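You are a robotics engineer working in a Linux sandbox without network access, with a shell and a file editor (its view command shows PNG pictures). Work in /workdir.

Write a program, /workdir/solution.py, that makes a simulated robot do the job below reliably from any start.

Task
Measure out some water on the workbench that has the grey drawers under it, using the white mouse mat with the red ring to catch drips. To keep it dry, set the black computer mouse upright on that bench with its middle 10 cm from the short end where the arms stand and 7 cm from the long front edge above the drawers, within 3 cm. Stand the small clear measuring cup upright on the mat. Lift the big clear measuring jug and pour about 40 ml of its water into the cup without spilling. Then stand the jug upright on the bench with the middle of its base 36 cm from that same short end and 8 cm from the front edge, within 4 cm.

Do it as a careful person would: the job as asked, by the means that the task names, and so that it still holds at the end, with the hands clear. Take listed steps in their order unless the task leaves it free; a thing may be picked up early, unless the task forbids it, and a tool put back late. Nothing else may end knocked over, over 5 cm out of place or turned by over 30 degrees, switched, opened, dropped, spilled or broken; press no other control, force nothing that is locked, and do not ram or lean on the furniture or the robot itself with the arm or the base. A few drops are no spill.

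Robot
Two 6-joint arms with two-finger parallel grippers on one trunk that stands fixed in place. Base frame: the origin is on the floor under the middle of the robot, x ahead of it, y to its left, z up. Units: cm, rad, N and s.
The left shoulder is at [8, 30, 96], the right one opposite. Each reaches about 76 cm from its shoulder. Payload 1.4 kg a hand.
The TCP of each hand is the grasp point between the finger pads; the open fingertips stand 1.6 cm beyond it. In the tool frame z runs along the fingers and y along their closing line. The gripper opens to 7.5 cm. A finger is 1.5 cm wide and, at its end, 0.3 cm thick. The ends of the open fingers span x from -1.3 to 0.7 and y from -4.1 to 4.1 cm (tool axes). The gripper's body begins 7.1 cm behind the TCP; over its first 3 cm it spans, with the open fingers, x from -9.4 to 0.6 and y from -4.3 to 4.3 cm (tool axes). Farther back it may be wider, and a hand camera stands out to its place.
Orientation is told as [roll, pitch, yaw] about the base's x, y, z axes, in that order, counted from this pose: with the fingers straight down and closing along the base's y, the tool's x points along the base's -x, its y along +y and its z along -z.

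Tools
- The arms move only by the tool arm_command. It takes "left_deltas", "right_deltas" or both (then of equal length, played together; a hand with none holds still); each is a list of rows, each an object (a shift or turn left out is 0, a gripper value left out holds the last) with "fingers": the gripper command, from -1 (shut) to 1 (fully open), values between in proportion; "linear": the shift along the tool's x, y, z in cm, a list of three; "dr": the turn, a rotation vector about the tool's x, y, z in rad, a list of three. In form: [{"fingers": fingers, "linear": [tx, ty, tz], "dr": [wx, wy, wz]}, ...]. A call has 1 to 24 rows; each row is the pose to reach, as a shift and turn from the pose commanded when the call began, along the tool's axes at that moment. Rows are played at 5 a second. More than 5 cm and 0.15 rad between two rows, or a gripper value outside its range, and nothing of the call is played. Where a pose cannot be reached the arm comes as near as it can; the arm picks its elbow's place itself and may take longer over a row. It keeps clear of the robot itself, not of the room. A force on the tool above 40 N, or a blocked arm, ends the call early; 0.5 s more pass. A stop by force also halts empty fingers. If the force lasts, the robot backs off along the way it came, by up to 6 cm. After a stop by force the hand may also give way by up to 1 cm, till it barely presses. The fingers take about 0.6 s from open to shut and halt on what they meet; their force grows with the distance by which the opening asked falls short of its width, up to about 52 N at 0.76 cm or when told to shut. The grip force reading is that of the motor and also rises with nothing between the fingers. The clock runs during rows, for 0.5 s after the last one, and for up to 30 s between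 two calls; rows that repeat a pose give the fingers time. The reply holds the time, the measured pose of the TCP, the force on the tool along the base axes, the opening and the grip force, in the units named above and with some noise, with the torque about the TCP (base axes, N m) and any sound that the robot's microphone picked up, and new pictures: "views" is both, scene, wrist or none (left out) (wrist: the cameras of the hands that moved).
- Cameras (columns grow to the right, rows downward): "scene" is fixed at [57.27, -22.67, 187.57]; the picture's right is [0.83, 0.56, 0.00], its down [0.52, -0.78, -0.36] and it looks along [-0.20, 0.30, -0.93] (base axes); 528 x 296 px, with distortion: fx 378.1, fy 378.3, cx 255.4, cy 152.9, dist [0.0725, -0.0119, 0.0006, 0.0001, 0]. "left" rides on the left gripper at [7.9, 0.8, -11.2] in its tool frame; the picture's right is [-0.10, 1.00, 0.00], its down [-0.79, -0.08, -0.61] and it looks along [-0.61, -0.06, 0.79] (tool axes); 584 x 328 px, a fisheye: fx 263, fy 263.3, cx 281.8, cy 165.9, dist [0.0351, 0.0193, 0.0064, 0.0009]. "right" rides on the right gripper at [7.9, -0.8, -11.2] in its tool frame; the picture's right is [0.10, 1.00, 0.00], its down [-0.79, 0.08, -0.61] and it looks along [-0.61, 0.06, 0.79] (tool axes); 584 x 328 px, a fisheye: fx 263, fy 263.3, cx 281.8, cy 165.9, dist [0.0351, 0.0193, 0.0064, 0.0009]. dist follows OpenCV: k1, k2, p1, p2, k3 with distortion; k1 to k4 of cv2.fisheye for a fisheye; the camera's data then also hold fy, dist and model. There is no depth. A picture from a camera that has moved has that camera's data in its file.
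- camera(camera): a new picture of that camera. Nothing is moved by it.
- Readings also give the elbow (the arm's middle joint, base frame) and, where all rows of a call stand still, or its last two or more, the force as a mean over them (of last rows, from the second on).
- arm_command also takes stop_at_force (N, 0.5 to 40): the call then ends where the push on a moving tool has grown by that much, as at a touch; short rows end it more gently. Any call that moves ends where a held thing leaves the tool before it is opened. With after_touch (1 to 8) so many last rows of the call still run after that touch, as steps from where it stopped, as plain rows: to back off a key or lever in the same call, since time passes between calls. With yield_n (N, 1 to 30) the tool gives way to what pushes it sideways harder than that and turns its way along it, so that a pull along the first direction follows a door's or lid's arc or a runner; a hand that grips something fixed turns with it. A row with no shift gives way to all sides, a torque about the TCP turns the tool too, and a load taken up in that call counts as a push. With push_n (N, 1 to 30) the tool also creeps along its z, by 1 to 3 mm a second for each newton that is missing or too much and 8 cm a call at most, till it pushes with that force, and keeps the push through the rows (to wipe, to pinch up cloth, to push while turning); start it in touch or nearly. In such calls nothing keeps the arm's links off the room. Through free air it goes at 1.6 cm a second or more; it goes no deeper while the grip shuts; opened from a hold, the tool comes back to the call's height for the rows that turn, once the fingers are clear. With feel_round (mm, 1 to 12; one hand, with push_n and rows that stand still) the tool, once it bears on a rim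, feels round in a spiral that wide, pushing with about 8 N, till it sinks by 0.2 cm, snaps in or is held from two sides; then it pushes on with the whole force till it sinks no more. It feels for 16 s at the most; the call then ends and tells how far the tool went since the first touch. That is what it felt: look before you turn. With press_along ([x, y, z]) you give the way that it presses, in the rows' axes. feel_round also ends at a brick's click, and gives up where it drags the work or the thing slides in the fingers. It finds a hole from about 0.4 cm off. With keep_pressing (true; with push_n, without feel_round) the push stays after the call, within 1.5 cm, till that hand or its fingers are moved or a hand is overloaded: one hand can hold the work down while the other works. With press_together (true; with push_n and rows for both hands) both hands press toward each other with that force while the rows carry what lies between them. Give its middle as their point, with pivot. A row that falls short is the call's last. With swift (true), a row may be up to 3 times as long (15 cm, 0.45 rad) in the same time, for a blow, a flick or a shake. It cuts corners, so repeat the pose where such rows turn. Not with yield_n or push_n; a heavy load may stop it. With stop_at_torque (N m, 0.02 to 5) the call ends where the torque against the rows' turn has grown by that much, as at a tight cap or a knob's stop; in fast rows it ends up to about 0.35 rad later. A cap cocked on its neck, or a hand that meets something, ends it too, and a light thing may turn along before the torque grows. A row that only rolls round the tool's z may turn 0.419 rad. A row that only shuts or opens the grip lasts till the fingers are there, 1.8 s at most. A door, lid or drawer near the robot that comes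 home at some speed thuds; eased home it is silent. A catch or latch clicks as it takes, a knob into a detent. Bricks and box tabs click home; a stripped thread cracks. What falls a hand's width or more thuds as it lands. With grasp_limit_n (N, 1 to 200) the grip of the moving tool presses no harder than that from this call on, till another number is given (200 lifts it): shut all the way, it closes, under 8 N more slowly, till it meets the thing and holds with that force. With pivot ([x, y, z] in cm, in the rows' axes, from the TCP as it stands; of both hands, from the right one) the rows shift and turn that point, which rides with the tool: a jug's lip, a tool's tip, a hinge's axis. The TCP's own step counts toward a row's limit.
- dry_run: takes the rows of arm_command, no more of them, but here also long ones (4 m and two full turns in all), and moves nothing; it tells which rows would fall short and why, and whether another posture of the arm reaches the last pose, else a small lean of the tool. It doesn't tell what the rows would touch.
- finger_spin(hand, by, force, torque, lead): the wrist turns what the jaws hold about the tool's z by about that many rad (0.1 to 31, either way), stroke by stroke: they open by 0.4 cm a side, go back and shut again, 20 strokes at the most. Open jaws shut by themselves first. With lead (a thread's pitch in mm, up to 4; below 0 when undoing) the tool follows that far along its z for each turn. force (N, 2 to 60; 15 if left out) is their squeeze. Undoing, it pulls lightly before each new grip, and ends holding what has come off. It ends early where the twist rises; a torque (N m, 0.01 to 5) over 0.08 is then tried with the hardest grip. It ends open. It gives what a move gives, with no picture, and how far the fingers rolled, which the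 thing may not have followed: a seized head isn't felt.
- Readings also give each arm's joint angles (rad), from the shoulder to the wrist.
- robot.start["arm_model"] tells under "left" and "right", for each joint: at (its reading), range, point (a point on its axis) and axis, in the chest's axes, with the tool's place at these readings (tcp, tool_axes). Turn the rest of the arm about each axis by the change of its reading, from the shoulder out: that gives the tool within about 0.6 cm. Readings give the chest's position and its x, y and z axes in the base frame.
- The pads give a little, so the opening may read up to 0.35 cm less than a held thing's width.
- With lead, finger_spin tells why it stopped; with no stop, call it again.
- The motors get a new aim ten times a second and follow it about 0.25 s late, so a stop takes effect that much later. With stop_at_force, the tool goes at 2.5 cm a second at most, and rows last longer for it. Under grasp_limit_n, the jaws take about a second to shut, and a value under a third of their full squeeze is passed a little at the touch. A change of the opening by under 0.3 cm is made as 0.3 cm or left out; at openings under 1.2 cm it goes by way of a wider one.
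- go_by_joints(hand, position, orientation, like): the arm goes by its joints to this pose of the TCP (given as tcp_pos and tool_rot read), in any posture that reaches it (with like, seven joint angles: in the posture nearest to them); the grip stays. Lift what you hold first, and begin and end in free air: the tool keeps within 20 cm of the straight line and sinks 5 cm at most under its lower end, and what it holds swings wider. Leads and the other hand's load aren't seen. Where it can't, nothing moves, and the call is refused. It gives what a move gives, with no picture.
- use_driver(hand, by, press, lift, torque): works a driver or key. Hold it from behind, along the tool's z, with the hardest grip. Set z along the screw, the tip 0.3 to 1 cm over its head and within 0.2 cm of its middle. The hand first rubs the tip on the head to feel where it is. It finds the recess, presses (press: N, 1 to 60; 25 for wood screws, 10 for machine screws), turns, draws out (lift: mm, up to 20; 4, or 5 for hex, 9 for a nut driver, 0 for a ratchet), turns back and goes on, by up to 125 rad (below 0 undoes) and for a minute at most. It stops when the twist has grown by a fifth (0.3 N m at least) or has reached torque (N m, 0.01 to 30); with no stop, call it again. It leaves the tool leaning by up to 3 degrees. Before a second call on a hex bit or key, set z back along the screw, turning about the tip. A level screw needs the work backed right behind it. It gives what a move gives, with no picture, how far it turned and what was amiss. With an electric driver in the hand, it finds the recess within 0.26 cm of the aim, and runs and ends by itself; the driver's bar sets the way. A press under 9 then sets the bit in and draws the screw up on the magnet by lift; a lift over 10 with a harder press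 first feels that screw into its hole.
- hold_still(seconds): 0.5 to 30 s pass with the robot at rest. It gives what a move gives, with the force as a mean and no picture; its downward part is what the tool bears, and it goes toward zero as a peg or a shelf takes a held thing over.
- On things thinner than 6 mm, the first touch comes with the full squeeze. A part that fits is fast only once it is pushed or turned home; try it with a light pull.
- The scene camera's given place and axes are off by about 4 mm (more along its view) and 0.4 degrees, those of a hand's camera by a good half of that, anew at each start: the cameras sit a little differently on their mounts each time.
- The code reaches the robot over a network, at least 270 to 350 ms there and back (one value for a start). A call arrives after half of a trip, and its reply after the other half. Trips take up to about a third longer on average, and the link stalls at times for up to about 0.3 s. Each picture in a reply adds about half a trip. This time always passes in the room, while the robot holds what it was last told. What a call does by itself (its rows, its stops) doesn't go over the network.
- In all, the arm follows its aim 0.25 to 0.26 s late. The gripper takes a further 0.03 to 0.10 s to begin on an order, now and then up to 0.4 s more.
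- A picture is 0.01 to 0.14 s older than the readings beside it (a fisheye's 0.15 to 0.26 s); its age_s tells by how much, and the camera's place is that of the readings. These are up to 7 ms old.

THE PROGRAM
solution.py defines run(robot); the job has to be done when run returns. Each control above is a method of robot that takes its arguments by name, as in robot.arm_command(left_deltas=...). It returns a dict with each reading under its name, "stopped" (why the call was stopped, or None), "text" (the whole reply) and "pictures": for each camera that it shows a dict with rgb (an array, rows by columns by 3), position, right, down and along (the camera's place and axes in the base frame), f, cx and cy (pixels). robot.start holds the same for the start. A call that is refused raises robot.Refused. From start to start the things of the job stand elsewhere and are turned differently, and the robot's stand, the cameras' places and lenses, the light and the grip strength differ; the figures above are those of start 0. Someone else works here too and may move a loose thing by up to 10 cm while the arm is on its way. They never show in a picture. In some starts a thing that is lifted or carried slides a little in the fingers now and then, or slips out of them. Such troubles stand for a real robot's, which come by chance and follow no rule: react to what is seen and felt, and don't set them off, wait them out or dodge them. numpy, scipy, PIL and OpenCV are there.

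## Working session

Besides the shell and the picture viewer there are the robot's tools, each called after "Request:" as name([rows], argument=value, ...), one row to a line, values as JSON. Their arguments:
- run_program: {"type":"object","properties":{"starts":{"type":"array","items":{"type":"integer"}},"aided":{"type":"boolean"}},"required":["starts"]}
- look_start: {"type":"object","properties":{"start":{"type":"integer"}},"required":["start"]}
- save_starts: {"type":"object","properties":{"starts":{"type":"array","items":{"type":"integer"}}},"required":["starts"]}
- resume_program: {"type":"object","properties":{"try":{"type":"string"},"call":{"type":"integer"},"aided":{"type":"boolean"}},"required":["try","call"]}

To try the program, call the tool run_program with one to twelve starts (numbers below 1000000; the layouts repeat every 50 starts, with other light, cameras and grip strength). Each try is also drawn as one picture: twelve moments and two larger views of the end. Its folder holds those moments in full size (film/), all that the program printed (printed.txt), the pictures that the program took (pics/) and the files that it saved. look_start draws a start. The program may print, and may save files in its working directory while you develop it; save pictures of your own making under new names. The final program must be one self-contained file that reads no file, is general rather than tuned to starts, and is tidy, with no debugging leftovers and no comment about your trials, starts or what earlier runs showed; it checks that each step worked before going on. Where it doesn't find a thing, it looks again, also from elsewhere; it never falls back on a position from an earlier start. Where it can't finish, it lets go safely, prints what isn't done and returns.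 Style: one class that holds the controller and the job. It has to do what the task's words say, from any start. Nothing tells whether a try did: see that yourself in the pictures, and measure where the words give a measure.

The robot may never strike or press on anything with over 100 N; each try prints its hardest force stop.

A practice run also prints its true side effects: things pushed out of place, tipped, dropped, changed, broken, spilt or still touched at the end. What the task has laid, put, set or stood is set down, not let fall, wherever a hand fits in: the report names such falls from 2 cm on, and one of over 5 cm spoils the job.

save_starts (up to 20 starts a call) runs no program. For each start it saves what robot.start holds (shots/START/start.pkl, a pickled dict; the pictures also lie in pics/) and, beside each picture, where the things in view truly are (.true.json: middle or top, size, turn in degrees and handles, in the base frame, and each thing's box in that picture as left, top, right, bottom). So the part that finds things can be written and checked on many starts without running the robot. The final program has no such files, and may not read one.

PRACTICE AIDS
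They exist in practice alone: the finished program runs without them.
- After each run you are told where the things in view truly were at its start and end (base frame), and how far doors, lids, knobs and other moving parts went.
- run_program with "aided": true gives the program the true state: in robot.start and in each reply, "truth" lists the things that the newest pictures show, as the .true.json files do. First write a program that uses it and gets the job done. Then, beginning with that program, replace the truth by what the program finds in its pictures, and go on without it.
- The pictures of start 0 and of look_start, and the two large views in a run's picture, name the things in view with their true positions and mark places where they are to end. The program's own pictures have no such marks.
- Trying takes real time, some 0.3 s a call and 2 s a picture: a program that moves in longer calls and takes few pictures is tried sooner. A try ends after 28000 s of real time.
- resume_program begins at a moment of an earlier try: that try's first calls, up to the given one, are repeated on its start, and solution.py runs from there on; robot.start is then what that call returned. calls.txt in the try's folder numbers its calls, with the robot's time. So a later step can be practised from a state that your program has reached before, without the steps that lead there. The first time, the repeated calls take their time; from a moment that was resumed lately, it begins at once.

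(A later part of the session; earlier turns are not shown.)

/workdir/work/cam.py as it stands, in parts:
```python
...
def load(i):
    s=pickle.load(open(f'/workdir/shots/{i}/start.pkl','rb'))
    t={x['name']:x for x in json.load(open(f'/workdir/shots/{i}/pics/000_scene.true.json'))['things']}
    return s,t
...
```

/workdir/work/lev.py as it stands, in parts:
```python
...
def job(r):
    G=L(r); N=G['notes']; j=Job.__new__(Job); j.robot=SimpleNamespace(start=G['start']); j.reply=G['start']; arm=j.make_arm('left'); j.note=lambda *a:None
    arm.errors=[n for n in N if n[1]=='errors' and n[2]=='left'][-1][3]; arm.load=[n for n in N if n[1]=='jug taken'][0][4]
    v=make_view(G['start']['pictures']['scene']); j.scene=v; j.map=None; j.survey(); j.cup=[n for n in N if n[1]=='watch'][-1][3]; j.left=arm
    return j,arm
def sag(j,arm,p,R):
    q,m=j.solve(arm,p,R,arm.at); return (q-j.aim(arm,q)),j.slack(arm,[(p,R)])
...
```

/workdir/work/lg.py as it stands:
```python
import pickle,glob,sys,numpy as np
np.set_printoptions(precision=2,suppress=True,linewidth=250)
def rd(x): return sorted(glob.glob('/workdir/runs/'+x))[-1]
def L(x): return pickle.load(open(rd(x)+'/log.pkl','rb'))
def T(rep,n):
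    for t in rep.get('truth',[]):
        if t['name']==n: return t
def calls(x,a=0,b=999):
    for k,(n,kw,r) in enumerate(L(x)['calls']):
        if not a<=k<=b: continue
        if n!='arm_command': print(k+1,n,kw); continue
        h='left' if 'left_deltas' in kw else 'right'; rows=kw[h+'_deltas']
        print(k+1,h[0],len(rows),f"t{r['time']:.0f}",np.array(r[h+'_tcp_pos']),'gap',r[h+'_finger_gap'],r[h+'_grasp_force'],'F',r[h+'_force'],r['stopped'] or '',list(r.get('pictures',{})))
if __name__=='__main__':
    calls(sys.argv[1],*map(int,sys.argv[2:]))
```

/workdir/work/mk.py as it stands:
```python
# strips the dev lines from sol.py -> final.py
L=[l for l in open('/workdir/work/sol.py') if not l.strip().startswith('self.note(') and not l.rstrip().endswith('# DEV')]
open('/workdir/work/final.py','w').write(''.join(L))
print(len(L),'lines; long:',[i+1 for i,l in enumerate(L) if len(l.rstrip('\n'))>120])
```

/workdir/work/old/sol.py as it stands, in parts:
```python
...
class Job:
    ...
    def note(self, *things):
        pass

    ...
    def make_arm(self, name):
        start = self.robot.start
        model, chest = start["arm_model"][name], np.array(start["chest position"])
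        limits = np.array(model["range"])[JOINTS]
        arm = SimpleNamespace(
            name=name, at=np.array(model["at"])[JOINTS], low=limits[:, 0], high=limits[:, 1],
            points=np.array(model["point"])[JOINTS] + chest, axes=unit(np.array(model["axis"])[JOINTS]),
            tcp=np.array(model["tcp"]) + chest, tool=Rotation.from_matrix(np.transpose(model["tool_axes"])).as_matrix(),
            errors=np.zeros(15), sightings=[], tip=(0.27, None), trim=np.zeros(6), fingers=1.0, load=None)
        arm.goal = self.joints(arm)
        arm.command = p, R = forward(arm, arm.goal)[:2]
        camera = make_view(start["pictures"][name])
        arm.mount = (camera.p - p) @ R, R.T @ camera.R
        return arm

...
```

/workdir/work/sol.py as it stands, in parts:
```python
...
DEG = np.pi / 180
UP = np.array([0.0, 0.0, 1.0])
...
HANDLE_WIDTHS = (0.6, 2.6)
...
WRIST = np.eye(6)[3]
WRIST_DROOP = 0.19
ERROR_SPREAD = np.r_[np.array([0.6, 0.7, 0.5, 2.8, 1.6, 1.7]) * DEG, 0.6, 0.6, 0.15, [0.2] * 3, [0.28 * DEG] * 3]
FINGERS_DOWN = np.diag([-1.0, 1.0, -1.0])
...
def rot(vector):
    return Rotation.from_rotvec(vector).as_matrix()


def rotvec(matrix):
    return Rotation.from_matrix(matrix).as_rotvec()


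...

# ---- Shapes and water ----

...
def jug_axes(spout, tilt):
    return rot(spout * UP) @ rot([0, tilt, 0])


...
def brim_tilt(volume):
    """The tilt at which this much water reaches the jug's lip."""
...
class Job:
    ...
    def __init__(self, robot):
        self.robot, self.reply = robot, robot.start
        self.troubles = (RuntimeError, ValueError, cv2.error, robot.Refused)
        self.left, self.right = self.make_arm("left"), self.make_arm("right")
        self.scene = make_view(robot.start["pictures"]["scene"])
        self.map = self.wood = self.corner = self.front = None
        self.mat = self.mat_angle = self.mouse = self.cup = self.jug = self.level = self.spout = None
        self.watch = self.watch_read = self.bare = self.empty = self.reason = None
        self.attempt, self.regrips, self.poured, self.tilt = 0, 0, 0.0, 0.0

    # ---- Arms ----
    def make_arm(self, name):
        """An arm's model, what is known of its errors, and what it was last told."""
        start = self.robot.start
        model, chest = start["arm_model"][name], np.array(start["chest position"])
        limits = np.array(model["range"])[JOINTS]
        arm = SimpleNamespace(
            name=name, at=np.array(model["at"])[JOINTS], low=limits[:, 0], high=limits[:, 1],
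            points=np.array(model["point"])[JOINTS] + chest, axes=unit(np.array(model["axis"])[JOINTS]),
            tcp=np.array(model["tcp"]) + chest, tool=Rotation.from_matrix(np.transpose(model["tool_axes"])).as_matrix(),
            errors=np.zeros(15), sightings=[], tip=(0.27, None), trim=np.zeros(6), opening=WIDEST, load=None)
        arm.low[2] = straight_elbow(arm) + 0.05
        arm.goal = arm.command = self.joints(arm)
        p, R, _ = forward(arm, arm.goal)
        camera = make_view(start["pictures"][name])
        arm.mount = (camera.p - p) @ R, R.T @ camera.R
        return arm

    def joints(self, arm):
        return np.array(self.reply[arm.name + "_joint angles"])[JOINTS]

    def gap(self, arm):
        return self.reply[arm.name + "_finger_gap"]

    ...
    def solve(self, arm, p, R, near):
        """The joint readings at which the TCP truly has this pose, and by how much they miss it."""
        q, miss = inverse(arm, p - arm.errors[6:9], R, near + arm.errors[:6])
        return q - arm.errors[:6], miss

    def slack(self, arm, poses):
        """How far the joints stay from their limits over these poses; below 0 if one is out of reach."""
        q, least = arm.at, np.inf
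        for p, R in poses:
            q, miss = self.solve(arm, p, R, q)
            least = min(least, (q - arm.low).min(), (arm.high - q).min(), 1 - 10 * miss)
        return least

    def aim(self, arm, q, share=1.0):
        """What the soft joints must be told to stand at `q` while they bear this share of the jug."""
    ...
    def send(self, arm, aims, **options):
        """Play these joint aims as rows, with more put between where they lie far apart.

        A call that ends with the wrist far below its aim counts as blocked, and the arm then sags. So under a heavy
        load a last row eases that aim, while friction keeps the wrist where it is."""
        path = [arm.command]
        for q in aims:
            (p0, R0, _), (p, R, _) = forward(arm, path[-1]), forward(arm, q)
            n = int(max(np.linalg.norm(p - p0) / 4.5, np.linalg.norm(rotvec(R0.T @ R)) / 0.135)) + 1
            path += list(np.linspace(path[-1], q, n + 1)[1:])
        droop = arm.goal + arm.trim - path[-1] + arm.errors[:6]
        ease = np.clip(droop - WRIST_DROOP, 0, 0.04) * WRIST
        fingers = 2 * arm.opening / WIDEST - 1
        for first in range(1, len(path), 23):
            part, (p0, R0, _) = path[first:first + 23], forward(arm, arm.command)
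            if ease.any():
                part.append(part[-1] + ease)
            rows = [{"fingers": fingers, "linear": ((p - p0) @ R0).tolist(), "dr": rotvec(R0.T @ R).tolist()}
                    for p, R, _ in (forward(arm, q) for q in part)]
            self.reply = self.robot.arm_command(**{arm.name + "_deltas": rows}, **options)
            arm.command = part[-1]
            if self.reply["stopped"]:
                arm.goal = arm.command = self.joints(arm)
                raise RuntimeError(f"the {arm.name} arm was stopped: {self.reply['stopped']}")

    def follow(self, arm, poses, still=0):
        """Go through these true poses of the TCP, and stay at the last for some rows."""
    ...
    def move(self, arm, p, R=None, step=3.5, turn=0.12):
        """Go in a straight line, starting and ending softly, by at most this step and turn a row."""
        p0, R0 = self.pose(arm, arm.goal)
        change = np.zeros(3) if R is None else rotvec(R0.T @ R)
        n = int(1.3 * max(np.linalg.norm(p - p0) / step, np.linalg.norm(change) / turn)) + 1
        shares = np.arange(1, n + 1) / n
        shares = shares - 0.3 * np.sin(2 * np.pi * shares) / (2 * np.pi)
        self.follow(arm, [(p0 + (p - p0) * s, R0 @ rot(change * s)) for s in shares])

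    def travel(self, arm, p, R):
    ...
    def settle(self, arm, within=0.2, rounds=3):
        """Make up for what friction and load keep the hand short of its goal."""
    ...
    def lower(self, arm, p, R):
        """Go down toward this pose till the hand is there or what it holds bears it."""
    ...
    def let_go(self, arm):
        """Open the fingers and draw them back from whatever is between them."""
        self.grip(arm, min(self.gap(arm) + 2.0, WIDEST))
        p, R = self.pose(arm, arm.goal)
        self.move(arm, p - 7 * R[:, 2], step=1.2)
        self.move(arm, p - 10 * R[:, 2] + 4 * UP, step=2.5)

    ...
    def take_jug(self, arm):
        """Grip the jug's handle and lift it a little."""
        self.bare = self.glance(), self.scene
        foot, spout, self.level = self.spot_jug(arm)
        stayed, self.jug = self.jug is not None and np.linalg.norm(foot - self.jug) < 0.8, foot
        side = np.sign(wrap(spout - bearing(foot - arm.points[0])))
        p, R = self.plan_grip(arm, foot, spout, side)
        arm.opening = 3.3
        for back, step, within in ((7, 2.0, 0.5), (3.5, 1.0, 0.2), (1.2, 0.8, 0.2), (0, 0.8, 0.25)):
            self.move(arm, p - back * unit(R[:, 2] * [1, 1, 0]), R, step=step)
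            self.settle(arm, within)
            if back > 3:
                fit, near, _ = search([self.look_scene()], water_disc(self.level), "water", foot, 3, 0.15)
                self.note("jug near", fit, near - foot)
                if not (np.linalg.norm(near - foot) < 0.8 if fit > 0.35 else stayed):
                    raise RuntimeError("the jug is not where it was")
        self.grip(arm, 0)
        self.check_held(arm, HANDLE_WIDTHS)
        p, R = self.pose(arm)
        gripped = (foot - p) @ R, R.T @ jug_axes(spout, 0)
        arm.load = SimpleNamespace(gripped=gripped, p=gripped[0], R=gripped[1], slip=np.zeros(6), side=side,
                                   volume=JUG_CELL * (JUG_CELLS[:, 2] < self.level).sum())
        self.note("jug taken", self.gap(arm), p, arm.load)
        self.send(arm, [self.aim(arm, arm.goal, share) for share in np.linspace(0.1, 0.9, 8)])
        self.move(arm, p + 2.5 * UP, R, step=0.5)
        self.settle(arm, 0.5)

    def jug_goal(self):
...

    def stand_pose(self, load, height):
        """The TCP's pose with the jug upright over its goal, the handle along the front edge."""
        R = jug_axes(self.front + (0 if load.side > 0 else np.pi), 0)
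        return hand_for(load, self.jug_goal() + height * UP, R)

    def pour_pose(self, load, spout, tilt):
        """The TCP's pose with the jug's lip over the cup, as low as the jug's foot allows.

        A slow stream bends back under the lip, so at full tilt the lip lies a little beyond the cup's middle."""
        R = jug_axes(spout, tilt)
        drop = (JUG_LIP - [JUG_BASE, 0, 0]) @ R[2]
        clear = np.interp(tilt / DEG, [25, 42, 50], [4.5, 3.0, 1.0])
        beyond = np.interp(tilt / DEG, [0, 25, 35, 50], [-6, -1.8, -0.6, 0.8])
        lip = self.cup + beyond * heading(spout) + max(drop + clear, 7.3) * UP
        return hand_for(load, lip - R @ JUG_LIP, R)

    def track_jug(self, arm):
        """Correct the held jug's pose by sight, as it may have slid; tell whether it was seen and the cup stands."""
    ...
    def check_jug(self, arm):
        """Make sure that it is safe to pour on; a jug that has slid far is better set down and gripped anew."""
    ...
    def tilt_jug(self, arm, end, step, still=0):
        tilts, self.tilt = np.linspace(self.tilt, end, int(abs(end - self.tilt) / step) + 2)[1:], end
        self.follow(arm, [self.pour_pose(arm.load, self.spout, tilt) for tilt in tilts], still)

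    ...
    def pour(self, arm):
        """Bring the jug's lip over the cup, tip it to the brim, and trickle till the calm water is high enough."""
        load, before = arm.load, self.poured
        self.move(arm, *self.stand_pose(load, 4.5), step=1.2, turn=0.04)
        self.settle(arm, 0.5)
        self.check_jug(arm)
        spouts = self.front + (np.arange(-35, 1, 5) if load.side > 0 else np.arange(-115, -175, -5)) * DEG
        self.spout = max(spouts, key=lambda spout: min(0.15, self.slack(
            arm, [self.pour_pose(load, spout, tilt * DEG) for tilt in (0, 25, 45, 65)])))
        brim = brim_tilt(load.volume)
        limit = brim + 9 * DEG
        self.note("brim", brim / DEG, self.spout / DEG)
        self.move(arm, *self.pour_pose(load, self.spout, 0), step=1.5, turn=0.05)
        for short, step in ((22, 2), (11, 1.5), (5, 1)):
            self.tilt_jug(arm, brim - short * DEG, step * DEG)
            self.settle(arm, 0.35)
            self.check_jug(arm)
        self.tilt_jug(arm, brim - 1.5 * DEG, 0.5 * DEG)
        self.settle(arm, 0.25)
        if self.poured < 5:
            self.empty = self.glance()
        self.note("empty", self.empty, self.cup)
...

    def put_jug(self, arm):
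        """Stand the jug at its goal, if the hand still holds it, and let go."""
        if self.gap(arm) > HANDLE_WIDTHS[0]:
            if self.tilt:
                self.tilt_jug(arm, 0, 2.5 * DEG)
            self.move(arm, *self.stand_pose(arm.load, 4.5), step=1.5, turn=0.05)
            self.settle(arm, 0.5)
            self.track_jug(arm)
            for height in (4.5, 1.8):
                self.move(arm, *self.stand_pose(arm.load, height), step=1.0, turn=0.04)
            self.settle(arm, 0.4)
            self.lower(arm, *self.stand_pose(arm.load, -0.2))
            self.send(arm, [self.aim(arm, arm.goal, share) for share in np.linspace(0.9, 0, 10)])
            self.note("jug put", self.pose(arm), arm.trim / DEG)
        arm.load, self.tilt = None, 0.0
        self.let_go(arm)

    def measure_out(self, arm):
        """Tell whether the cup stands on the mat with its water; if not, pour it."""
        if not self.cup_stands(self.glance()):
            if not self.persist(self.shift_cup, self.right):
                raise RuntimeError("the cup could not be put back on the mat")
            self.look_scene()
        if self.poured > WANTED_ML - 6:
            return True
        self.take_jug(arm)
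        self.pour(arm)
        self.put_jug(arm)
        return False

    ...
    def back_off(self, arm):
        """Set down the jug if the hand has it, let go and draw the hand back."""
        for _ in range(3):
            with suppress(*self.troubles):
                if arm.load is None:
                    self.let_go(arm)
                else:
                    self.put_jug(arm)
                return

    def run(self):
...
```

```bash
cd /workdir/work; python - <<'E'
s=open('sol.py').read()
def rep(a,b):
    global s
    assert s.count(a)==1,(s.count(a),a); s=s.replace(a,b)
rep('WRIST_DROOP = 0.19\n','WRIST_DROOP = 0.19\n')
rep('''# ---- Shapes and water ----''','''def glide(start, end, count):
    """Poses on the straight way from one pose to another, which starts and ends softly."""
    (p0, R0), (p, R) = start, end
    shares = np.arange(1, count + 1) / count
    shares -= 0.3 * np.sin(2 * np.pi * shares) / (2 * np.pi)
    return [(p0 + (p - p0) * s, R0 @ rot(rotvec(R0.T @ R) * s)) for s in shares]


# ---- Shapes and water ----''')
rep('''        """Go in a straight line, starting and ending softly, by at most this step and turn a row."""
        p0, R0 = self.pose(arm, arm.goal)
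        change = np.zeros(3) if R is None else rotvec(R0.T @ R)
        n = int(1.3 * max(np.linalg.norm(p - p0) / step, np.linalg.norm(change) / turn)) + 1
        shares = np.arange(1, n + 1) / n
        shares = shares - 0.3 * np.sin(2 * np.pi * shares) / (2 * np.pi)
        self.follow(arm, [(p0 + (p - p0) * s, R0 @ rot(change * s)) for s in shares])
''','''        """Go in a straight line, by at most this step and turn a row."""
        p0, R0 = self.pose(arm, arm.goal)
        R = R0 if R is None else R
        rows = int(1.3 * max(np.linalg.norm(p - p0) / step, np.linalg.norm(rotvec(R0.T @ R)) / turn)) + 1
        self.follow(arm, glide((p0, R0), (p, R), rows))
''')
rep('''        A call that ends with the wrist far below its aim counts as blocked, and the arm then sags. So under a heavy
        load a last row eases that aim, while friction keeps the wrist where it is."""''',
'''        Where the wrist droops far under its load, a last row eases its aim, and friction helps to hold it. A stop
        makes the pose of that moment the command, so a loaded arm has then sunk below its command."""''')
rep('''        ease = np.clip(droop - WRIST_DROOP, 0, 0.04) * WRIST
''','''        ease = np.clip(droop + 0.02 - WRIST_DROOP, 0, 0.04) * WRIST
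''')
rep('''                arm.goal = arm.command = self.joints(arm)
                raise''','''                arm.goal = self.joints(arm)
                arm.command = self.aim(arm, arm.goal, 0.7 * (self.gap(arm) > HANDLE_WIDTHS[0])) - arm.trim
                raise''')
rep('''        """Grip the jug's handle and lift it a little."""''','''        """Grip the jug's handle, lift it and bring it over its goal, where it could be set down at once."""''')
rep('''        self.send(arm, [self.aim(arm, arm.goal, share) for share in np.linspace(0.1, 0.9, 8)])
        self.move(arm, p + 2.5 * UP, R, step=0.5)
        self.settle(arm, 0.5)
''','''        self.stand_turn = self.spare_wrist(arm, partial(self.stand_pose, arm.load, 4.5))
        self.send(arm, [self.aim(arm, arm.goal, share) for share in np.linspace(0.1, 0.85, 8)])
        lifted, over = (p + 3 * UP, R), self.stand_pose(arm.load, 4.5, self.stand_turn)
        self.follow(arm, glide((p, R), lifted, 8) + glide(lifted, over, 15))
        self.settle(arm, 0.5)

    def spare_wrist(self, arm, pose_at):
        """The least clockwise turn of the jug at whose pose the wrist bears it without drooping too far.

        The droop lessens as the jug's weight swings out of the arm's plane."""
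        def strain(turn):
            pose = pose_at(turn)
            q, _ = self.solve(arm, *pose, arm.at)
            droop = q + arm.trim - self.aim(arm, q) + arm.errors[:6]
            return max(droop @ WRIST, WRIST_DROOP) + (self.slack(arm, [pose]) < 0.1)

        return min(np.arange(0, -46, -5) * DEG, key=strain)
''')
rep('''    def stand_pose(self, load, height):
        """The TCP's pose with the jug upright over its goal, the handle along the front edge."""
        R = jug_axes(self.front + (0 if load.side > 0 else np.pi), 0)
''','''    def stand_pose(self, load, height, turn):
        """The TCP's pose with the jug upright over its goal, the handle turned this far from the front edge's line."""
        R = jug_axes(self.front + (0 if load.side > 0 else np.pi) + turn, 0)
''')
rep('''    def pour_pose(self, load, spout, tilt):
        """The TCP's pose with the jug's lip over the cup, as low as the jug's foot allows.

        A slow stream bends back under the lip, so at full tilt the lip lies a little beyond the cup's middle."""
        R = jug_axes(spout, tilt)
''','''    def pour_pose(self, load, spout, tilt, turn=0.0):
        """The TCP's pose with the jug's lip over the cup, as low as its foot allows; the turn fades as the jug tips.

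        A slow stream bends back under the lip, so at full tilt the lip lies a little beyond the cup's middle."""
        R = jug_axes(spout + np.interp(tilt / DEG, [0, 30], [turn, 0]), tilt)
''')
rep('''self.pour_pose(arm.load, self.spout, tilt) for tilt in tilts], still)''','''self.pour_pose(arm.load, self.spout, tilt, self.pour_turn) for tilt in tilts], still)''')
rep('''        self.move(arm, *self.stand_pose(load, 4.5), step=1.2, turn=0.04)
        self.settle(arm, 0.5)
        self.check_jug(arm)
''','''        self.check_jug(arm)
''')
rep('''        self.move(arm, *self.pour_pose(load, self.spout, 0), step=1.5, turn=0.05)
''','''        self.pour_turn = self.spare_wrist(arm, partial(self.pour_pose, load, self.spout, 0))
        self.move(arm, *self.pour_pose(load, self.spout, 0, self.pour_turn), step=1.5, turn=0.05)
''')
a=s.index('    def put_jug(self'); b=s.index('    def measure_out(self')
print(s[a:b])
s=s[:a]+'''    def put_jug(self, arm):
        """Stand the jug at its goal, if the hand still holds it, and let go."""
        over_goal = partial(self.stand_pose, arm.load, turn=self.stand_turn)
        if self.gap(arm) > HANDLE_WIDTHS[0]:
            if self.tilt:
                self.tilt_jug(arm, 0, 2.5 * DEG)
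            self.move(arm, *over_goal(4.5), step=1.5, turn=0.05)
            self.settle(arm, 0.5)
            self.track_jug(arm)
            for height in (4.5, 1.8):
                self.move(arm, *over_goal(height), step=1.0, turn=0.04)
            self.settle(arm, 0.4)
            self.lower(arm, *over_goal(-0.2))
            self.note("jug put", self.pose(arm), arm.trim / DEG)
        self.release_jug(arm)

    def release_jug(self, arm):
        """Let the bench take over the jug's weight, and let go."""
        self.send(arm, np.linspace(arm.command, arm.goal + arm.trim, 11)[1:])
        arm.load, self.tilt = None, 0.0
        self.let_go(arm)

'''+s[b:]
rep('''        """Set down the jug if the hand has it, let go and draw the hand back."""
        for _ in range(3):
            with suppress(*self.troubles):
                if arm.load is None:
                    self.let_go(arm)
                else:
                    self.put_jug(arm)
                return
''','''        """Set down the jug if the hand has it, in the end wherever it is; let go and draw the hand back."""
        for set_down in (self.put_jug, self.put_jug, self.put_jug, self.release_jug):
            with suppress(*self.troubles):
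                if arm.load is None:
                    self.let_go(arm)
                else:
                    set_down(arm)
                return
''')
rep('''        self.attempt, self.regrips, self.poured, self.tilt = 0, 0, 0.0, 0.0
''','''        self.attempt = self.regrips = 0
        self.poured = self.tilt = self.stand_turn = self.pour_turn = 0.0
''')
rep('''        self.note("brim", brim / DEG, self.spout / DEG)
''','')
rep('''        self.move(arm, *self.pour_pose(load, self.spout, 0, self.pour_turn)''','''        self.note("brim", brim / DEG, self.spout / DEG, self.stand_turn / DEG, self.pour_turn / DEG)
        self.move(arm, *self.pour_pose(load, self.spout, 0, self.pour_turn)''')
open('sol.py','w').write(s)
E
python mk.py; python - <<'E'
from lev import *
for r in ('035_start619','035_start508','035_start612','029_start511','027_start340','029_start527'):
    j,arm=job(r); ld=arm.load
    for vol,off in ((ld.volume,arm.errors[3]),(444,0.1)):
        ld.volume=vol; arm.errors[3]=off
        st=j.spare_wrist(arm,partial(j.stand_pose,ld,4.5)); sp=j.front+(-35 if ld.side>0 else -115)*DEG; pt=j.spare_wrist(arm,partial(j.pour_pose,ld,sp,0)); b=brim_tilt(vol)
        d=lambda pose:'%.0f/%.1f'%(1000*(sag(j,arm,*pose)[0][3]+off),sag(j,arm,*pose)[1])
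        print(r,ld.side,'vol %d off %.3f turns %d %d brim %d'%(vol,off,round(st/DEG),round(pt/DEG),b/DEG),'stand',d(j.stand_pose(ld,4.5,st)),d(j.stand_pose(ld,0,st)),'pour',[d(j.pour_pose(ld,sp,t,pt)) for t in (0,10*DEG,20*DEG,b-22*DEG,b-11*DEG,b)])
E
```

```text
    def put_jug(self, arm):
        """Stand the jug at its goal, if the hand still holds it, and let go."""
        if self.gap(arm) > HANDLE_WIDTHS[0]:
            if self.tilt:
                self.tilt_jug(arm, 0, 2.5 * DEG)
            self.move(arm, *self.stand_pose(arm.load, 4.5), step=1.5, turn=0.05)
            self.settle(arm, 0.5)
            self.track_jug(arm)
            for height in (4.5, 1.8):
                self.move(arm, *self.stand_pose(arm.load, height), step=1.0, turn=0.04)
            self.settle(arm, 0.4)
            self.lower(arm, *self.stand_pose(arm.load, -0.2))
            self.send(arm, [self.aim(arm, arm.goal, share) for share in np.linspace(0.9, 0, 10)])
            self.note("jug put", self.pose(arm), arm.trim / DEG)
        arm.load, self.tilt = None, 0.0
        self.let_go(arm)


1263 lines; long: []
035_start619 1.0 vol 409 off 0.094 turns -35 -25 brim 53 stand 174/0.3 174/0.3 pour ['186/0.3', '199/0.4', '203/0.5', '202/0.6', '186/0.5', '170/0.4']
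035_start619 1.0 vol 444 off 0.100 turns -35 -30 brim 52 stand 185/0.3 185/0.3 pour ['167/0.2', '199/0.3', '212/0.5', '217/0.6', '200/0.5', '183/0.4']
035_start508 1.0 vol 391 off 0.092 turns -35 -25 brim 54 stand 175/0.3 175/0.3 pour ['185/0.3', '196/0.4', '200/0.6', '198/0.7', '182/0.6', '168/0.5']
035_start508 1.0 vol 444 off 0.100 turns -40 -30 brim 52 stand 164/0.3 164/0.3 pour ['172/0.3', '202/0.4', '214/0.5', '219/0.7', '202/0.6', '186/0.5']
035_start612 -1.0 vol 333 off 0.070 turns 0 -20 brim 56 stand 99/0.5 99/0.5 pour ['187/0.8', '190/0.9', '181/0.8', '155/0.5', '140/0.4', '126/0.3']
035_start612 -1.0 vol 444 off 0.100 turns 0 -45 brim 52 stand 136/0.5 136/0.5 pour ['199/1.0', '232/1.0', '240/1.0', '211/0.6', '193/0.5', '176/0.4']
029_start511 1.0 vol 434 off -0.028 turns 0 0 brim 52 stand 122/0.8 122/0.7 pour ['120/0.8', '110/0.8', '97/0.7', '83/0.6', '66/0.5', '50/0.4']
029_start511 1.0 vol 444 off 0.100 turns -35 -25 brim 52 stand 187/0.2 187/0.2 pour ['187/0.2', '205/0.3', '211/0.5', '213/0.6', '196/0.5', '180/0.4']
027_start340 1.0 vol 400 off 0.036 turns 0 0 brim 53 stand 178/0.8 178/0.7 pour ['178/0.8', '169/0.9', '158/0.8', '143/0.6', '127/0.5', '112/0.4']
027_start340 1.0 vol 444 off 0.100 turns -35 -30 brim 52 stand 186/0.3 186/0.3 pour ['166/0.3', '198/0.3', '212/0.5', '217/0.6', '200/0.5', '184/0.4']
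029_start527 -1.0 vol 400 off 0.050 turns 0 0 brim 53 stand 84/0.6 84/0.6 pour ['189/0.8', '179/0.7', '166/0.6', '149/0.5', '133/0.4', '117/0.3']
029_start527 -1.0 vol 444 off 0.100 turns 0 -45 brim 52 stand 137/0.6 137/0.6 pour ['201/1.0', '232/1.0', '240/1.0', '210/0.5', '192/0.5', '175/0.4']
```

```bash
cd /workdir; ls; ls work; wc -l work/sol.py work/final.py solution.py; cmp solution.py work/final028.py && echo same028
```

```text
pics
runs
shots
solution.py
start0
work
__pycache__
a.png
blk.pkl
blk.py
c5.pkl
cam.py
cases.pkl
cf.py
cf2.py
cf3.py
cmp.py
cupdata.py
cups.pkl
dev.py
devsol.py
en.py
exp.py
exp2.py
fe.py
final.py
final028.py
g2.py
h2.py
h3.py
h4.py
h5.py
h6.py
h7.py
hd.pkl
hd.py
hv.py
ik.py
j.png
jf.py
jf2.py
job.py
kin.py
lag.py
lev.py
lg.py
loc.py
lp.py
m0.png
m1.png
m2.png
m3.png
m4.png
meas.py
mk.py
mont.py
mv.py
no.py
old
probe.py
probe2.py
pud.py
r028.txt
reg.pkl
renote.py
show.py
sl.py
sm.py
sol.py
sol012.py
sol014.py
sol018.py
sol019.py
sol020.py
sp.py
sv.pkl
sv.py
sv2.pkl
sv2.py
t.png
t1.py
t2.py
t3.py
t4.py
t5.py
t6.py
t7.py
t8.py
t9.py
tc.py
tf.py
tf2.py
tg.py
tg2.py
tg3.py
th.py
tj.py
tk.py
tk2.py
tl.py
tp.py
tp2.py
tr.py
tv1.py
tv2.py
tv3.py
tv4.py
tw.py
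vis.py
wet.py
wet2.py
wrap.py
  1293 work/sol.py
  1263 work/final.py
  1231 solution.py
  3787 total
same028
```

```bash
cd /workdir/work; sed -n 1,420p sol.py
```

```text
"""Measure out water on the workbench: set the mouse aside, stand the cup on the mat, pour, and stand the jug.

The fixed camera's picture of the bench serves as a map. Each view from a hand is placed on that map by the bench's
pattern, which also calibrates that arm. Things are found by fitting their outlines to such views. The left hand moves
the mouse and pours from the jug; the right hand places the cup and then watches the water rise in it.

Units are cm, rad, N, s and ml. A pose is a place p and a matrix of axes R in the robot's base frame.
"""
from contextlib import suppress
from functools import partial
from types import SimpleNamespace

import cv2
import numpy as np
from scipy.ndimage import gaussian_filter1d, maximum_filter1d, uniform_filter1d
from scipy.optimize import least_squares
from scipy.spatial.transform import Rotation

DEG = np.pi / 180
UP = np.array([0.0, 0.0, 1.0])

# The job. Goals are measured from the top's short end and front edge; the drawers stand a little proud of that edge.
MOUSE_GOAL = (10.0, 5.7)
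JUG_GOAL = (36.0, 6.7)
WANTED_ML = 40.0
ATTEMPTS = 6

# The things. Sections are (half length, half width, height); the jug's spout points along its x.
BENCH_Z = 92.0
MAT_Z = BENCH_Z + 0.3
MAT_HALF = np.array([11.85, 9.35])
RING_RADIUS = 6.9
MOUSE_SECTIONS = [(5.0, 2.7, 0.0), (5.2, 2.9, 1.1), (4.5, 2.8, 1.9), (3.5, 2.3, 2.7), (2.4, 1.6, 3.3), (1.0, 0.7, 3.7)]
CUP_SECTIONS = [(2.5, 2.5, 0.0), (3.0, 3.0, 5.0)]
JUG_BASE = 5.0
JUG_HEIGHT = 14.5
JUG_SECTIONS = [(4.7, 4.7, 0.0), (JUG_BASE, JUG_BASE, 0.4), (5.95, 5.95, JUG_HEIGHT)]
JUG_LIP = np.array([7.15, 0.0, JUG_HEIGHT])
JUG_MIDDLE = np.array([-0.8, 0.0, 6.5])
JUG_WEIGHT = 1.8
HANDLE_REACH = 9.5
HANDLE_HALF = (0.45, 1.1)
HANDLE_PATH = [(9.38, 3.8), (9.65, 11.5), (9.51, 12.23), (9.09, 12.84), (8.48, 13.26), (7.75, 13.4), (6.4, 13.4)]
STREAM_LAG = 1.6

# The finger gaps at which each thing is held, and how far the jug is apt to shift and turn in the grip.
MOUSE_WIDTHS = (4.3, 6.8)
CUP_WIDTHS = (4.6, 6.6)
HANDLE_WIDTHS = (0.6, 2.6)
JUG_PLAY = np.array([0.45, 0.45, 0.6, 2.5 * DEG, 1.2 * DEG, 2.0 * DEG])

# The robot. An arm's errors are six joint offsets, the map's shift, and the shift and turn of its camera's mount.
JOINTS = [0, 1, 3, 4, 5, 6]
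STIFFNESS = np.array([8000, 8000, 8000, 1000, 1000, 1000])
WRIST = np.eye(6)[3]
WRIST_DROOP = 0.19
ERROR_SPREAD = np.r_[np.array([0.6, 0.7, 0.5, 2.8, 1.6, 1.7]) * DEG, 0.6, 0.6, 0.15, [0.2] * 3, [0.28 * DEG] * 3]
FINGERS_DOWN = np.diag([-1.0, 1.0, -1.0])
FINGERTIP = np.array([0.7, 0.0, 1.6])
CAMERA_CORNER = np.array([9.4, 0.0, -12.0])
WIDEST = 7.5

# Colours as brightness and two hues, and the greys toward which a clear wall draws what lies behind it.
LIGHT_AND_HUE = np.array([[1 / 3, 2, -1], [1 / 3, 0, 2], [1 / 3, -2, -1]])
WALL_GREYS = np.array([[light, warmth, 0.0] for light in (0.5, 0.7) for warmth in (-0.06, 0.1)])


# ---- Geometry ----

def rot(vector):
    return Rotation.from_rotvec(vector).as_matrix()


def rotvec(matrix):
    return Rotation.from_matrix(matrix).as_rotvec()


def heading(angle):
    return np.array([np.cos(angle), np.sin(angle), 0.0])


def bearing(vector):
    return np.arctan2(vector[1], vector[0])


def wrap(angle):
    return (angle + np.pi) % (2 * np.pi) - np.pi


def unit(vectors):
    return vectors / np.maximum(np.linalg.norm(vectors, axis=-1, keepdims=True), 1e-9)


def grid(half, step):
    a = np.arange(-half, half + step / 2, step)
    return np.stack(np.meshgrid(a, a, [0.0]), -1).reshape(-1, 3)


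def rings(sections, power=2.0, count=72):
    """Points of a solid given by its sections, which are ellipses or, with a higher power, fuller."""
    a = np.linspace(0, 2 * np.pi, count, endpoint=False)
    x, y = (np.sign(c) * abs(c) ** (2 / power) for c in (np.cos(a), np.sin(a)))
    return np.vstack([np.c_[rx * x, ry * y, np.full(count, z)] for rx, ry, z in sections])


def evenly(path, lengths, count, closed=False):
    """Points spaced evenly along a path whose pieces count for these lengths."""
    marks = np.r_[0, np.cumsum(lengths)]
    at = np.linspace(0, marks[-1], count, endpoint=not closed)
    return np.stack([np.interp(at, marks, column) for column in path.T], 1)


def glide(start, end, count):
    """Poses on the straight way from one pose to another, which starts and ends softly."""
    (p0, R0), (p, R) = start, end
    shares = np.arange(1, count + 1) / count
    shares -= 0.3 * np.sin(2 * np.pi * shares) / (2 * np.pi)
    return [(p0 + (p - p0) * s, R0 @ rot(rotvec(R0.T @ R) * s)) for s in shares]


# ---- Shapes and water ----

def cup_bore(height):
    return 2.4 + 0.1 * height


def cup_volume(level):
    """Millilitres in the cup when the water stands this high above its foot."""
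    depth = max(level - 0.2, 0.0)
    low, high = cup_bore(0), cup_bore(depth)
    return np.pi * depth * (low * low + low * high + high * high) / 3


def jug_bore(height):
    return 4.85 + height / JUG_HEIGHT


def jug_cells():
    """Points spread evenly through the inside of the jug, and the volume that each stands for."""
    low, high = np.array([-6, -6, 0.25]), np.array([6, 6, JUG_HEIGHT])
    cells = np.random.default_rng(0).uniform(low, high, (60000, 3))
    return cells[np.hypot(cells[:, 0], cells[:, 1]) < jug_bore(cells[:, 2])], np.prod(high - low) / len(cells)


def jug_axes(spout, tilt):
    return rot(spout * UP) @ rot([0, tilt, 0])


def jug_water(volume, R):
    """For the jug turned by R: the middle of its water, and the surface's height over its foot."""
    height, filled = JUG_CELLS @ R[2], int(volume / JUG_CELL)
    level = np.partition(height, filled)[filled]
    return JUG_CELLS[height <= level].mean(0), level


def brim_tilt(volume):
    """The tilt at which this much water reaches the jug's lip."""
    for tilt in np.arange(20, 90, 0.25) * DEG:
        R = jug_axes(0, tilt)
        if jug_water(volume, R)[1] > JUG_LIP @ R[2]:
            return tilt
    raise RuntimeError("the jug holds too little water")


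def water_disc(level):
    return rings([(jug_bore(level), jug_bore(level), level)])


MAT = np.array([[x * MAT_HALF[0], y * MAT_HALF[1], 0] for x in (-1, 1) for y in (-1, 1)])
MOUSE = rings(MOUSE_SECTIONS, power=2.5)
CUP = rings(CUP_SECTIONS)
JUG = rings(JUG_SECTIONS)
JUG_RIM = rings(JUG_SECTIONS[-1:], count=120)[12:-12]
JUG_CELLS, JUG_CELL = jug_cells()
HANDLE = evenly(np.insert(HANDLE_PATH, 1, 0, axis=1), np.linalg.norm(np.diff(HANDLE_PATH, axis=0), axis=1), 72)
FINGERS = np.array([[x, side * thick, z] for z, thick, top in ((1.6, 0.17, -1.3), (-1.0, 0.6, -3.5))
                    for x in (top, 0.7) for side in (-1, 1)])


# ---- Cameras ----

def make_view(picture):
    """A picture with its camera's pose and lens, its logarithm and the mask of its well-lit pixels."""
    rgb = picture["rgb"]
    axes = np.array([picture["right"], picture["down"], picture["along"]], float).T
    log = np.log(rgb.astype(np.float32) + 12)
    light = cv2.GaussianBlur(rgb.max(2).astype(np.float32), (0, 0), 1.0)
    return SimpleNamespace(
        rgb=rgb, log=log, p=np.array(picture["position"], float), R=Rotation.from_matrix(axes).as_matrix(),
        f=np.array([picture["f"], picture["fy"]]), c=np.array([picture["cx"], picture["cy"]]),
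        k=np.array(picture["dist"], float), fisheye=picture["model"] == "fisheye",
        warmest=float(np.percentile((log[..., 0] - log[..., 2])[light > np.percentile(light, 60)], 85)),
        lit=light > 0.38 * np.percentile(light, 95))


def lens(view, directions):
    """The pixel of each direction given in the camera's axes."""
    (x, y, z), k = np.moveaxis(directions, -1, 0), view.k
    if view.fisheye:
        r = np.hypot(x, y) + 1e-9
        t = np.arctan2(r, z)
        t2 = t * t
        g = t * (1 + t2 * (k[0] + t2 * (k[1] + t2 * (k[2] + t2 * k[3])))) / r
        a, b = x * g, y * g
    else:
        x, y = x / z, y / z
        r2 = np.minimum(x * x + y * y, 2.5)
        g = 1 + r2 * (k[0] + r2 * (k[1] + r2 * k[4]))
        a = x * g + 2 * k[2] * x * y + k[3] * (r2 + 2 * x * x)
        b = y * g + k[2] * (r2 + 2 * y * y) + 2 * k[3] * x * y
    return np.stack([a, b], -1) * view.f + view.c


def pixel_rays(view):
    """The direction of every pixel of a fisheye picture, in the camera's axes."""
    h, w = view.rgb.shape[:2]
    a = (np.stack(np.meshgrid(np.arange(w), np.arange(h)), -1) - view.c) / view.f
    r = np.linalg.norm(a, axis=-1) + 1e-9
    t = np.linspace(0, 1.6, 400)
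    t = np.interp(r, t * np.polyval(np.r_[view.k[::-1], 1], t * t), t)
    return np.dstack([a * (np.sin(t) / r)[..., None], np.cos(t)])


def project(view, points):
    return lens(view, (points - view.p) @ view.R)


def sample(view, image, points, method=cv2.INTER_LINEAR):
    """The image's values where the view shows these points; NaN outside the picture."""
    uv = project(view, points).astype(np.float32).reshape(-1, points.shape[-2], 2)
    parts = [cv2.remap(image, uv[i:i + 30000], None, method, borderValue=(np.nan,) * 4)
             for i in range(0, len(uv), 30000)]
    return np.concatenate(parts).reshape(points.shape[:-1] + image.shape[2:])


def top_view(view, image, origin, angle, rows, columns):
    """The image laid flat at the origin's height, with rows along `angle` and columns to the right of it."""
    points = origin + rows[:, None, None] * heading(angle) + columns[None, :, None] * heading(angle - 90 * DEG)
    return sample(view, image, points)


def grain(image, mask, blur):
    """The fine pattern of an image within a mask."""
    weight = mask.astype(np.float32)
    image = np.where(mask, image, 0).astype(np.float32)
    fine, coarse = (cv2.GaussianBlur(image, (0, 0), s) / (cv2.GaussianBlur(weight, (0, 0), s) + 1e-4)
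                    for s in (blur, 6))
    return np.clip((fine - coarse) * weight, -0.1, 0.1)


def match_patches(drawn, seen, usable, size, reach):
    """Rows of (x, y, x found, y found, likeness) for the patches of `drawn` that recur in `seen`."""
    seen = cv2.copyMakeBorder(seen, reach, reach, reach, reach, cv2.BORDER_CONSTANT)
    found = []
    for y in range(size, drawn.shape[0] - size, size):
        for x in range(size + 6, drawn.shape[1] - size - 6, size):
            patch = np.s_[y - size:y + size + 1, x - size:x + size + 1]
            if not usable[y, x] or usable[patch].mean() < 0.6:
                continue
            near = seen[y - size:y + size + 1 + 2 * reach, x - size:x + size + 1 + 2 * reach]
            fit = cv2.matchTemplate(near, drawn[patch], cv2.TM_CCOEFF_NORMED)
            _, peak, _, (i, j) = cv2.minMaxLoc(fit)
            if peak > 0.45 and 0 < i < 2 * reach and 0 < j < 2 * reach:
                di, dj = ((a - b) / (2 * (a + b - 2 * peak) - 1e-9)
                          for a, b in ((fit[j, i - 1], fit[j, i + 1]), (fit[j - 1, i], fit[j + 1, i])))
                found.append((x, y, x + i - reach + di, y + j - reach + dj, peak))
    return np.array(found).reshape(-1, 5)


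def register(view, scene, surface):
    """Correct a hand view's pose by the bench's pattern in the scene view.

    Returns the information matrix of the new pose, or None if too little of the pattern is recognised."""
    rays, grey = pixel_rays(view), view.log.mean(2)
    pattern = np.where(scene.lit, scene.log.mean(2), np.nan).astype(np.float32)
    free = cv2.erode(view.lit.astype(np.uint8), np.ones((3, 3))) > 0
    prior = np.repeat([1 / 1.5 ** 2, 1 / 0.08 ** 2], 3)
    p, R = view.p, view.R
    for reach, blur, size in ((36, 1.6, 20), (10, 1.3, 14), (4, 1.0, 12), (3, 1.0, 12)):
        points, usable = surface(p, rays @ R.T)
        drawn = sample(scene, pattern, points, cv2.INTER_CUBIC)
        usable &= np.isfinite(drawn)
        found = match_patches(grain(drawn, usable, 0.7 * blur), grain(grey, free, blur), usable, size, reach)
        if len(found) < 8:
            return None
        shifts = found[:, 2:4] - found[:, :2]
        apart = np.linalg.norm(shifts[:, None] - shifts, axis=2)
        found = found[apart[((apart < 8) * found[:, 4] ** 2).sum(1).argmax()] < 16]
        world = points[found[:, 1].astype(int), found[:, 0].astype(int)]
        for spread in (30, 10, 5, 3, 2, 2) if reach > 10 else (4, 2, 1, 1, 1):
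            uv = lens(view, (world - p) @ R)
            error = found[:, 2:4] - uv
            nudged = [lens(view, (world - p - 1e-4 * e[:3]) @ rot(1e-4 * e[3:]) @ R) for e in np.eye(6)]
            jacobian = (np.stack(nudged, -1) - uv[..., None]) / 1e-4
            weight = found[:, 4] ** 2 / (1 + (error ** 2).sum(1) / spread ** 2)
            information = np.einsum("n,nki,nkj->ij", weight, jacobian, jacobian) + np.diag(prior)
            pull = np.einsum("n,nki,nk->i", weight, jacobian, error) - prior * np.r_[p - view.p, rotvec(R @ view.R.T)]
            step = np.linalg.solve(information, pull)
            p, R = p + step[:3], rot(step[3:]) @ R
    view.agree = int((np.linalg.norm(error, axis=1) < 1.2).sum())  # DEV
    if (np.linalg.norm(error, axis=1) < 1.2).sum() < 25:
        return None
    view.p, view.R = p, R
    return information


# ---- Finding things ----

def outline(view, cloud, count=96):
    """Evenly spaced points on a convex body's outline as the view sees it, and their outward normals."""
    rays = cloud - view.p
    ahead = unit(rays.mean(0))
    across = unit(np.cross(ahead, [0.48, 0.6, 0.64]))
    flat = (rays / (rays @ ahead)[:, None]) @ np.array([across, np.cross(ahead, across)]).T
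    hull = cv2.convexHull((1000 * flat).astype(np.float32), returnPoints=False)[:, 0]
    hull = np.r_[hull, hull[0]]
    points = evenly(cloud[hull], np.linalg.norm(np.diff(flat[hull], axis=0), axis=1), count, closed=True)
    normals = unit(np.cross(np.roll(points, -1, 0) - np.roll(points, 1, 0), points - view.p))
    return points, normals * np.sign(((points - cloud.mean(0)) * normals).sum(1, keepdims=True))


def tone(view, blur, kind):
    """The image in which a "black" thing, a body of "water" or a clear "wall" shows best."""
    def soft(image):
        return cv2.GaussianBlur(image.astype(np.float32), (0, 0), max(blur, 0.6))

    if kind == "wall":
        return soft(view.rgb @ LIGHT_AND_HUE / np.percentile(view.rgb[..., 1], 90))
    if kind == "water":
        image = (view.log.mean(2) + np.minimum(view.log[..., 0] - view.log[..., 2], view.warmest)) / 0.2
        return np.where(view.lit, soft(image), np.float32("nan"))
    light = view.log.max(2)
    return soft(np.clip((light - np.percentile(light, 90) + 1.15) / 0.6, 0, 1))


def edge_score(view, image, cloud, shifts, reach, kind=None):
    """For each shift of the body, how well the image changes across its outline as that kind of thing makes it.

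    A clear wall draws what lies behind it toward grey; the other kinds are darker than their background."""
    points, normals = outline(view, cloud)
    moved = points + shifts[:, None]
    outer, inner = (sample(view, image, moved + side * reach * normals) for side in (1, -1))
    if kind == "wall":
        outer, inner = (x.reshape(len(shifts), 32, -1, 3).mean(2) for x in (outer, inner))
        bare = ((inner - outer) ** 2).sum(2)
        veiled = ((inner - 0.65 * outer - 0.35 * WALL_GREYS[:, None, None]) ** 2).sum(3)
        gain = np.where(inner[..., 0] < 0.3, -0.7, (bare - veiled) / (bare + veiled + 0.01))
        return np.nan_to_num(gain).mean(2).max(0)
    step = np.clip(np.nan_to_num(outer - inner), -2, 2).reshape(len(shifts), 16, -1).mean(2)
    score = np.clip(step, -1, 1).mean(1)
    if kind == "black":
        score -= np.nan_to_num(sample(view, image, moved - 0.35 * (points - points.mean(0)))).mean(1)
    return score


def search(views, cloud, kind, centre, half, step, angles=(0.0,), allowed=None, spare=0):
    """Best (fit, place, angle) of a body standing within `half` of `centre`, by its outline in the views.

    The `spare` views that show it worst are left out."""
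    reach = max(0.16 if kind == "wall" else 0.25, 0.9 * step)
    images = [tone(view, 0.5 * reach * view.f[0] / np.linalg.norm(view.p - centre), kind) for view in views]
    places = centre + grid(half, step)
    if allowed is not None:
        places = places[allowed(places)]
    tiles = np.round((places - centre) / 9) @ [1000, 1, 0]
    best = (-1.0, centre, angles[0])
    for tile in np.unique(tiles):
        batch = places[tiles == tile]
        middle = batch.mean(0)
        for angle in angles:
            body = cloud @ rot(angle * UP).T + middle
            scores = [edge_score(view, image, body, batch - middle, reach, kind) for view, image in zip(views, images)]
            scores = np.sort(scores, 0)[spare:].mean(0)
            if scores.max() > best[0]:
                best = (scores.max(), batch[scores.argmax()], angle)
    return best


def find_ring(view):
    """How well a red ring fits at the mat's height, and its middle."""
    red = np.clip(view.log[..., 0] - view.log[..., 1] - 0.45, 0, 0.4) * view.lit * 2.5
    rows, columns = np.arange(10, 100, 0.5), np.arange(-50, 50, 0.5)
    top = np.nan_to_num(top_view(view, red.astype(np.float32), MAT_Z * UP, 0, rows, columns))
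    r = np.linalg.norm(grid(10, 0.5), axis=1).reshape(41, 41)
    ring = abs(r - RING_RADIUS) < 0.7
    rest = (abs(r - RING_RADIUS) > 1.6) & (r < 10)
    fit = cv2.filter2D(top, -1, ring / ring.sum() - rest / rest.sum())
    i, j = np.unravel_index(fit.argmax(), fit.shape)
    return fit[i, j], np.array([rows[i], -columns[j], MAT_Z])


def find_mat(view):
    """How well the red ring fits, and the middle and the long axis of the white mat that bears it."""
    fit, centre = find_ring(view)
    colour = cv2.GaussianBlur(view.log[..., 0] - view.log[..., 2], (0, 0), 1.0) / 0.35
    angles = np.arange(-180, 0, 5) * DEG
    for half, step, reach in ((2.0, 0.5, 0.8), (0.6, 0.15, 0.35)):
        shifts = grid(half, step)
        scores = np.array([edge_score(view, colour, MAT @ rot(t * UP).T + centre, shifts, reach) for t in angles])
        k, n = np.unravel_index(scores.argmax(), scores.shape)
        centre, angle = centre + shifts[n], angles[k]
        angles = angle + np.arange(-4, 4.1, 1) * DEG
    return fit, centre, angle


def wood_likeness(view, mat):
    """An image that is near 1 where the picture looks like the bench round the mat."""
    log = cv2.GaussianBlur(view.log, (0, 0), 0.7)
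    looks = np.dstack([log.mean(2) / 0.45, (log[..., 0] - log[..., 2]) / 0.3])
    usual = np.nanmedian(sample(view, looks, mat + rings([(r, r, 0) for r in (16, 18, 20)])), 0)
    return np.exp(-((looks - usual) ** 2).sum(2)).astype(np.float32)


def find_bench(view, wood):
    """How well the top's outline fits, its corner between short end and front edge, and that edge's direction."""
    def best(angles, centre, half, step, reach):
        a = np.arange(-half - reach, half + 55, step)
        d = int(round(reach / step))
        n, short, long = int(2 * half / step) + d, int(35 / step), int(50 / step)
        found = []
```

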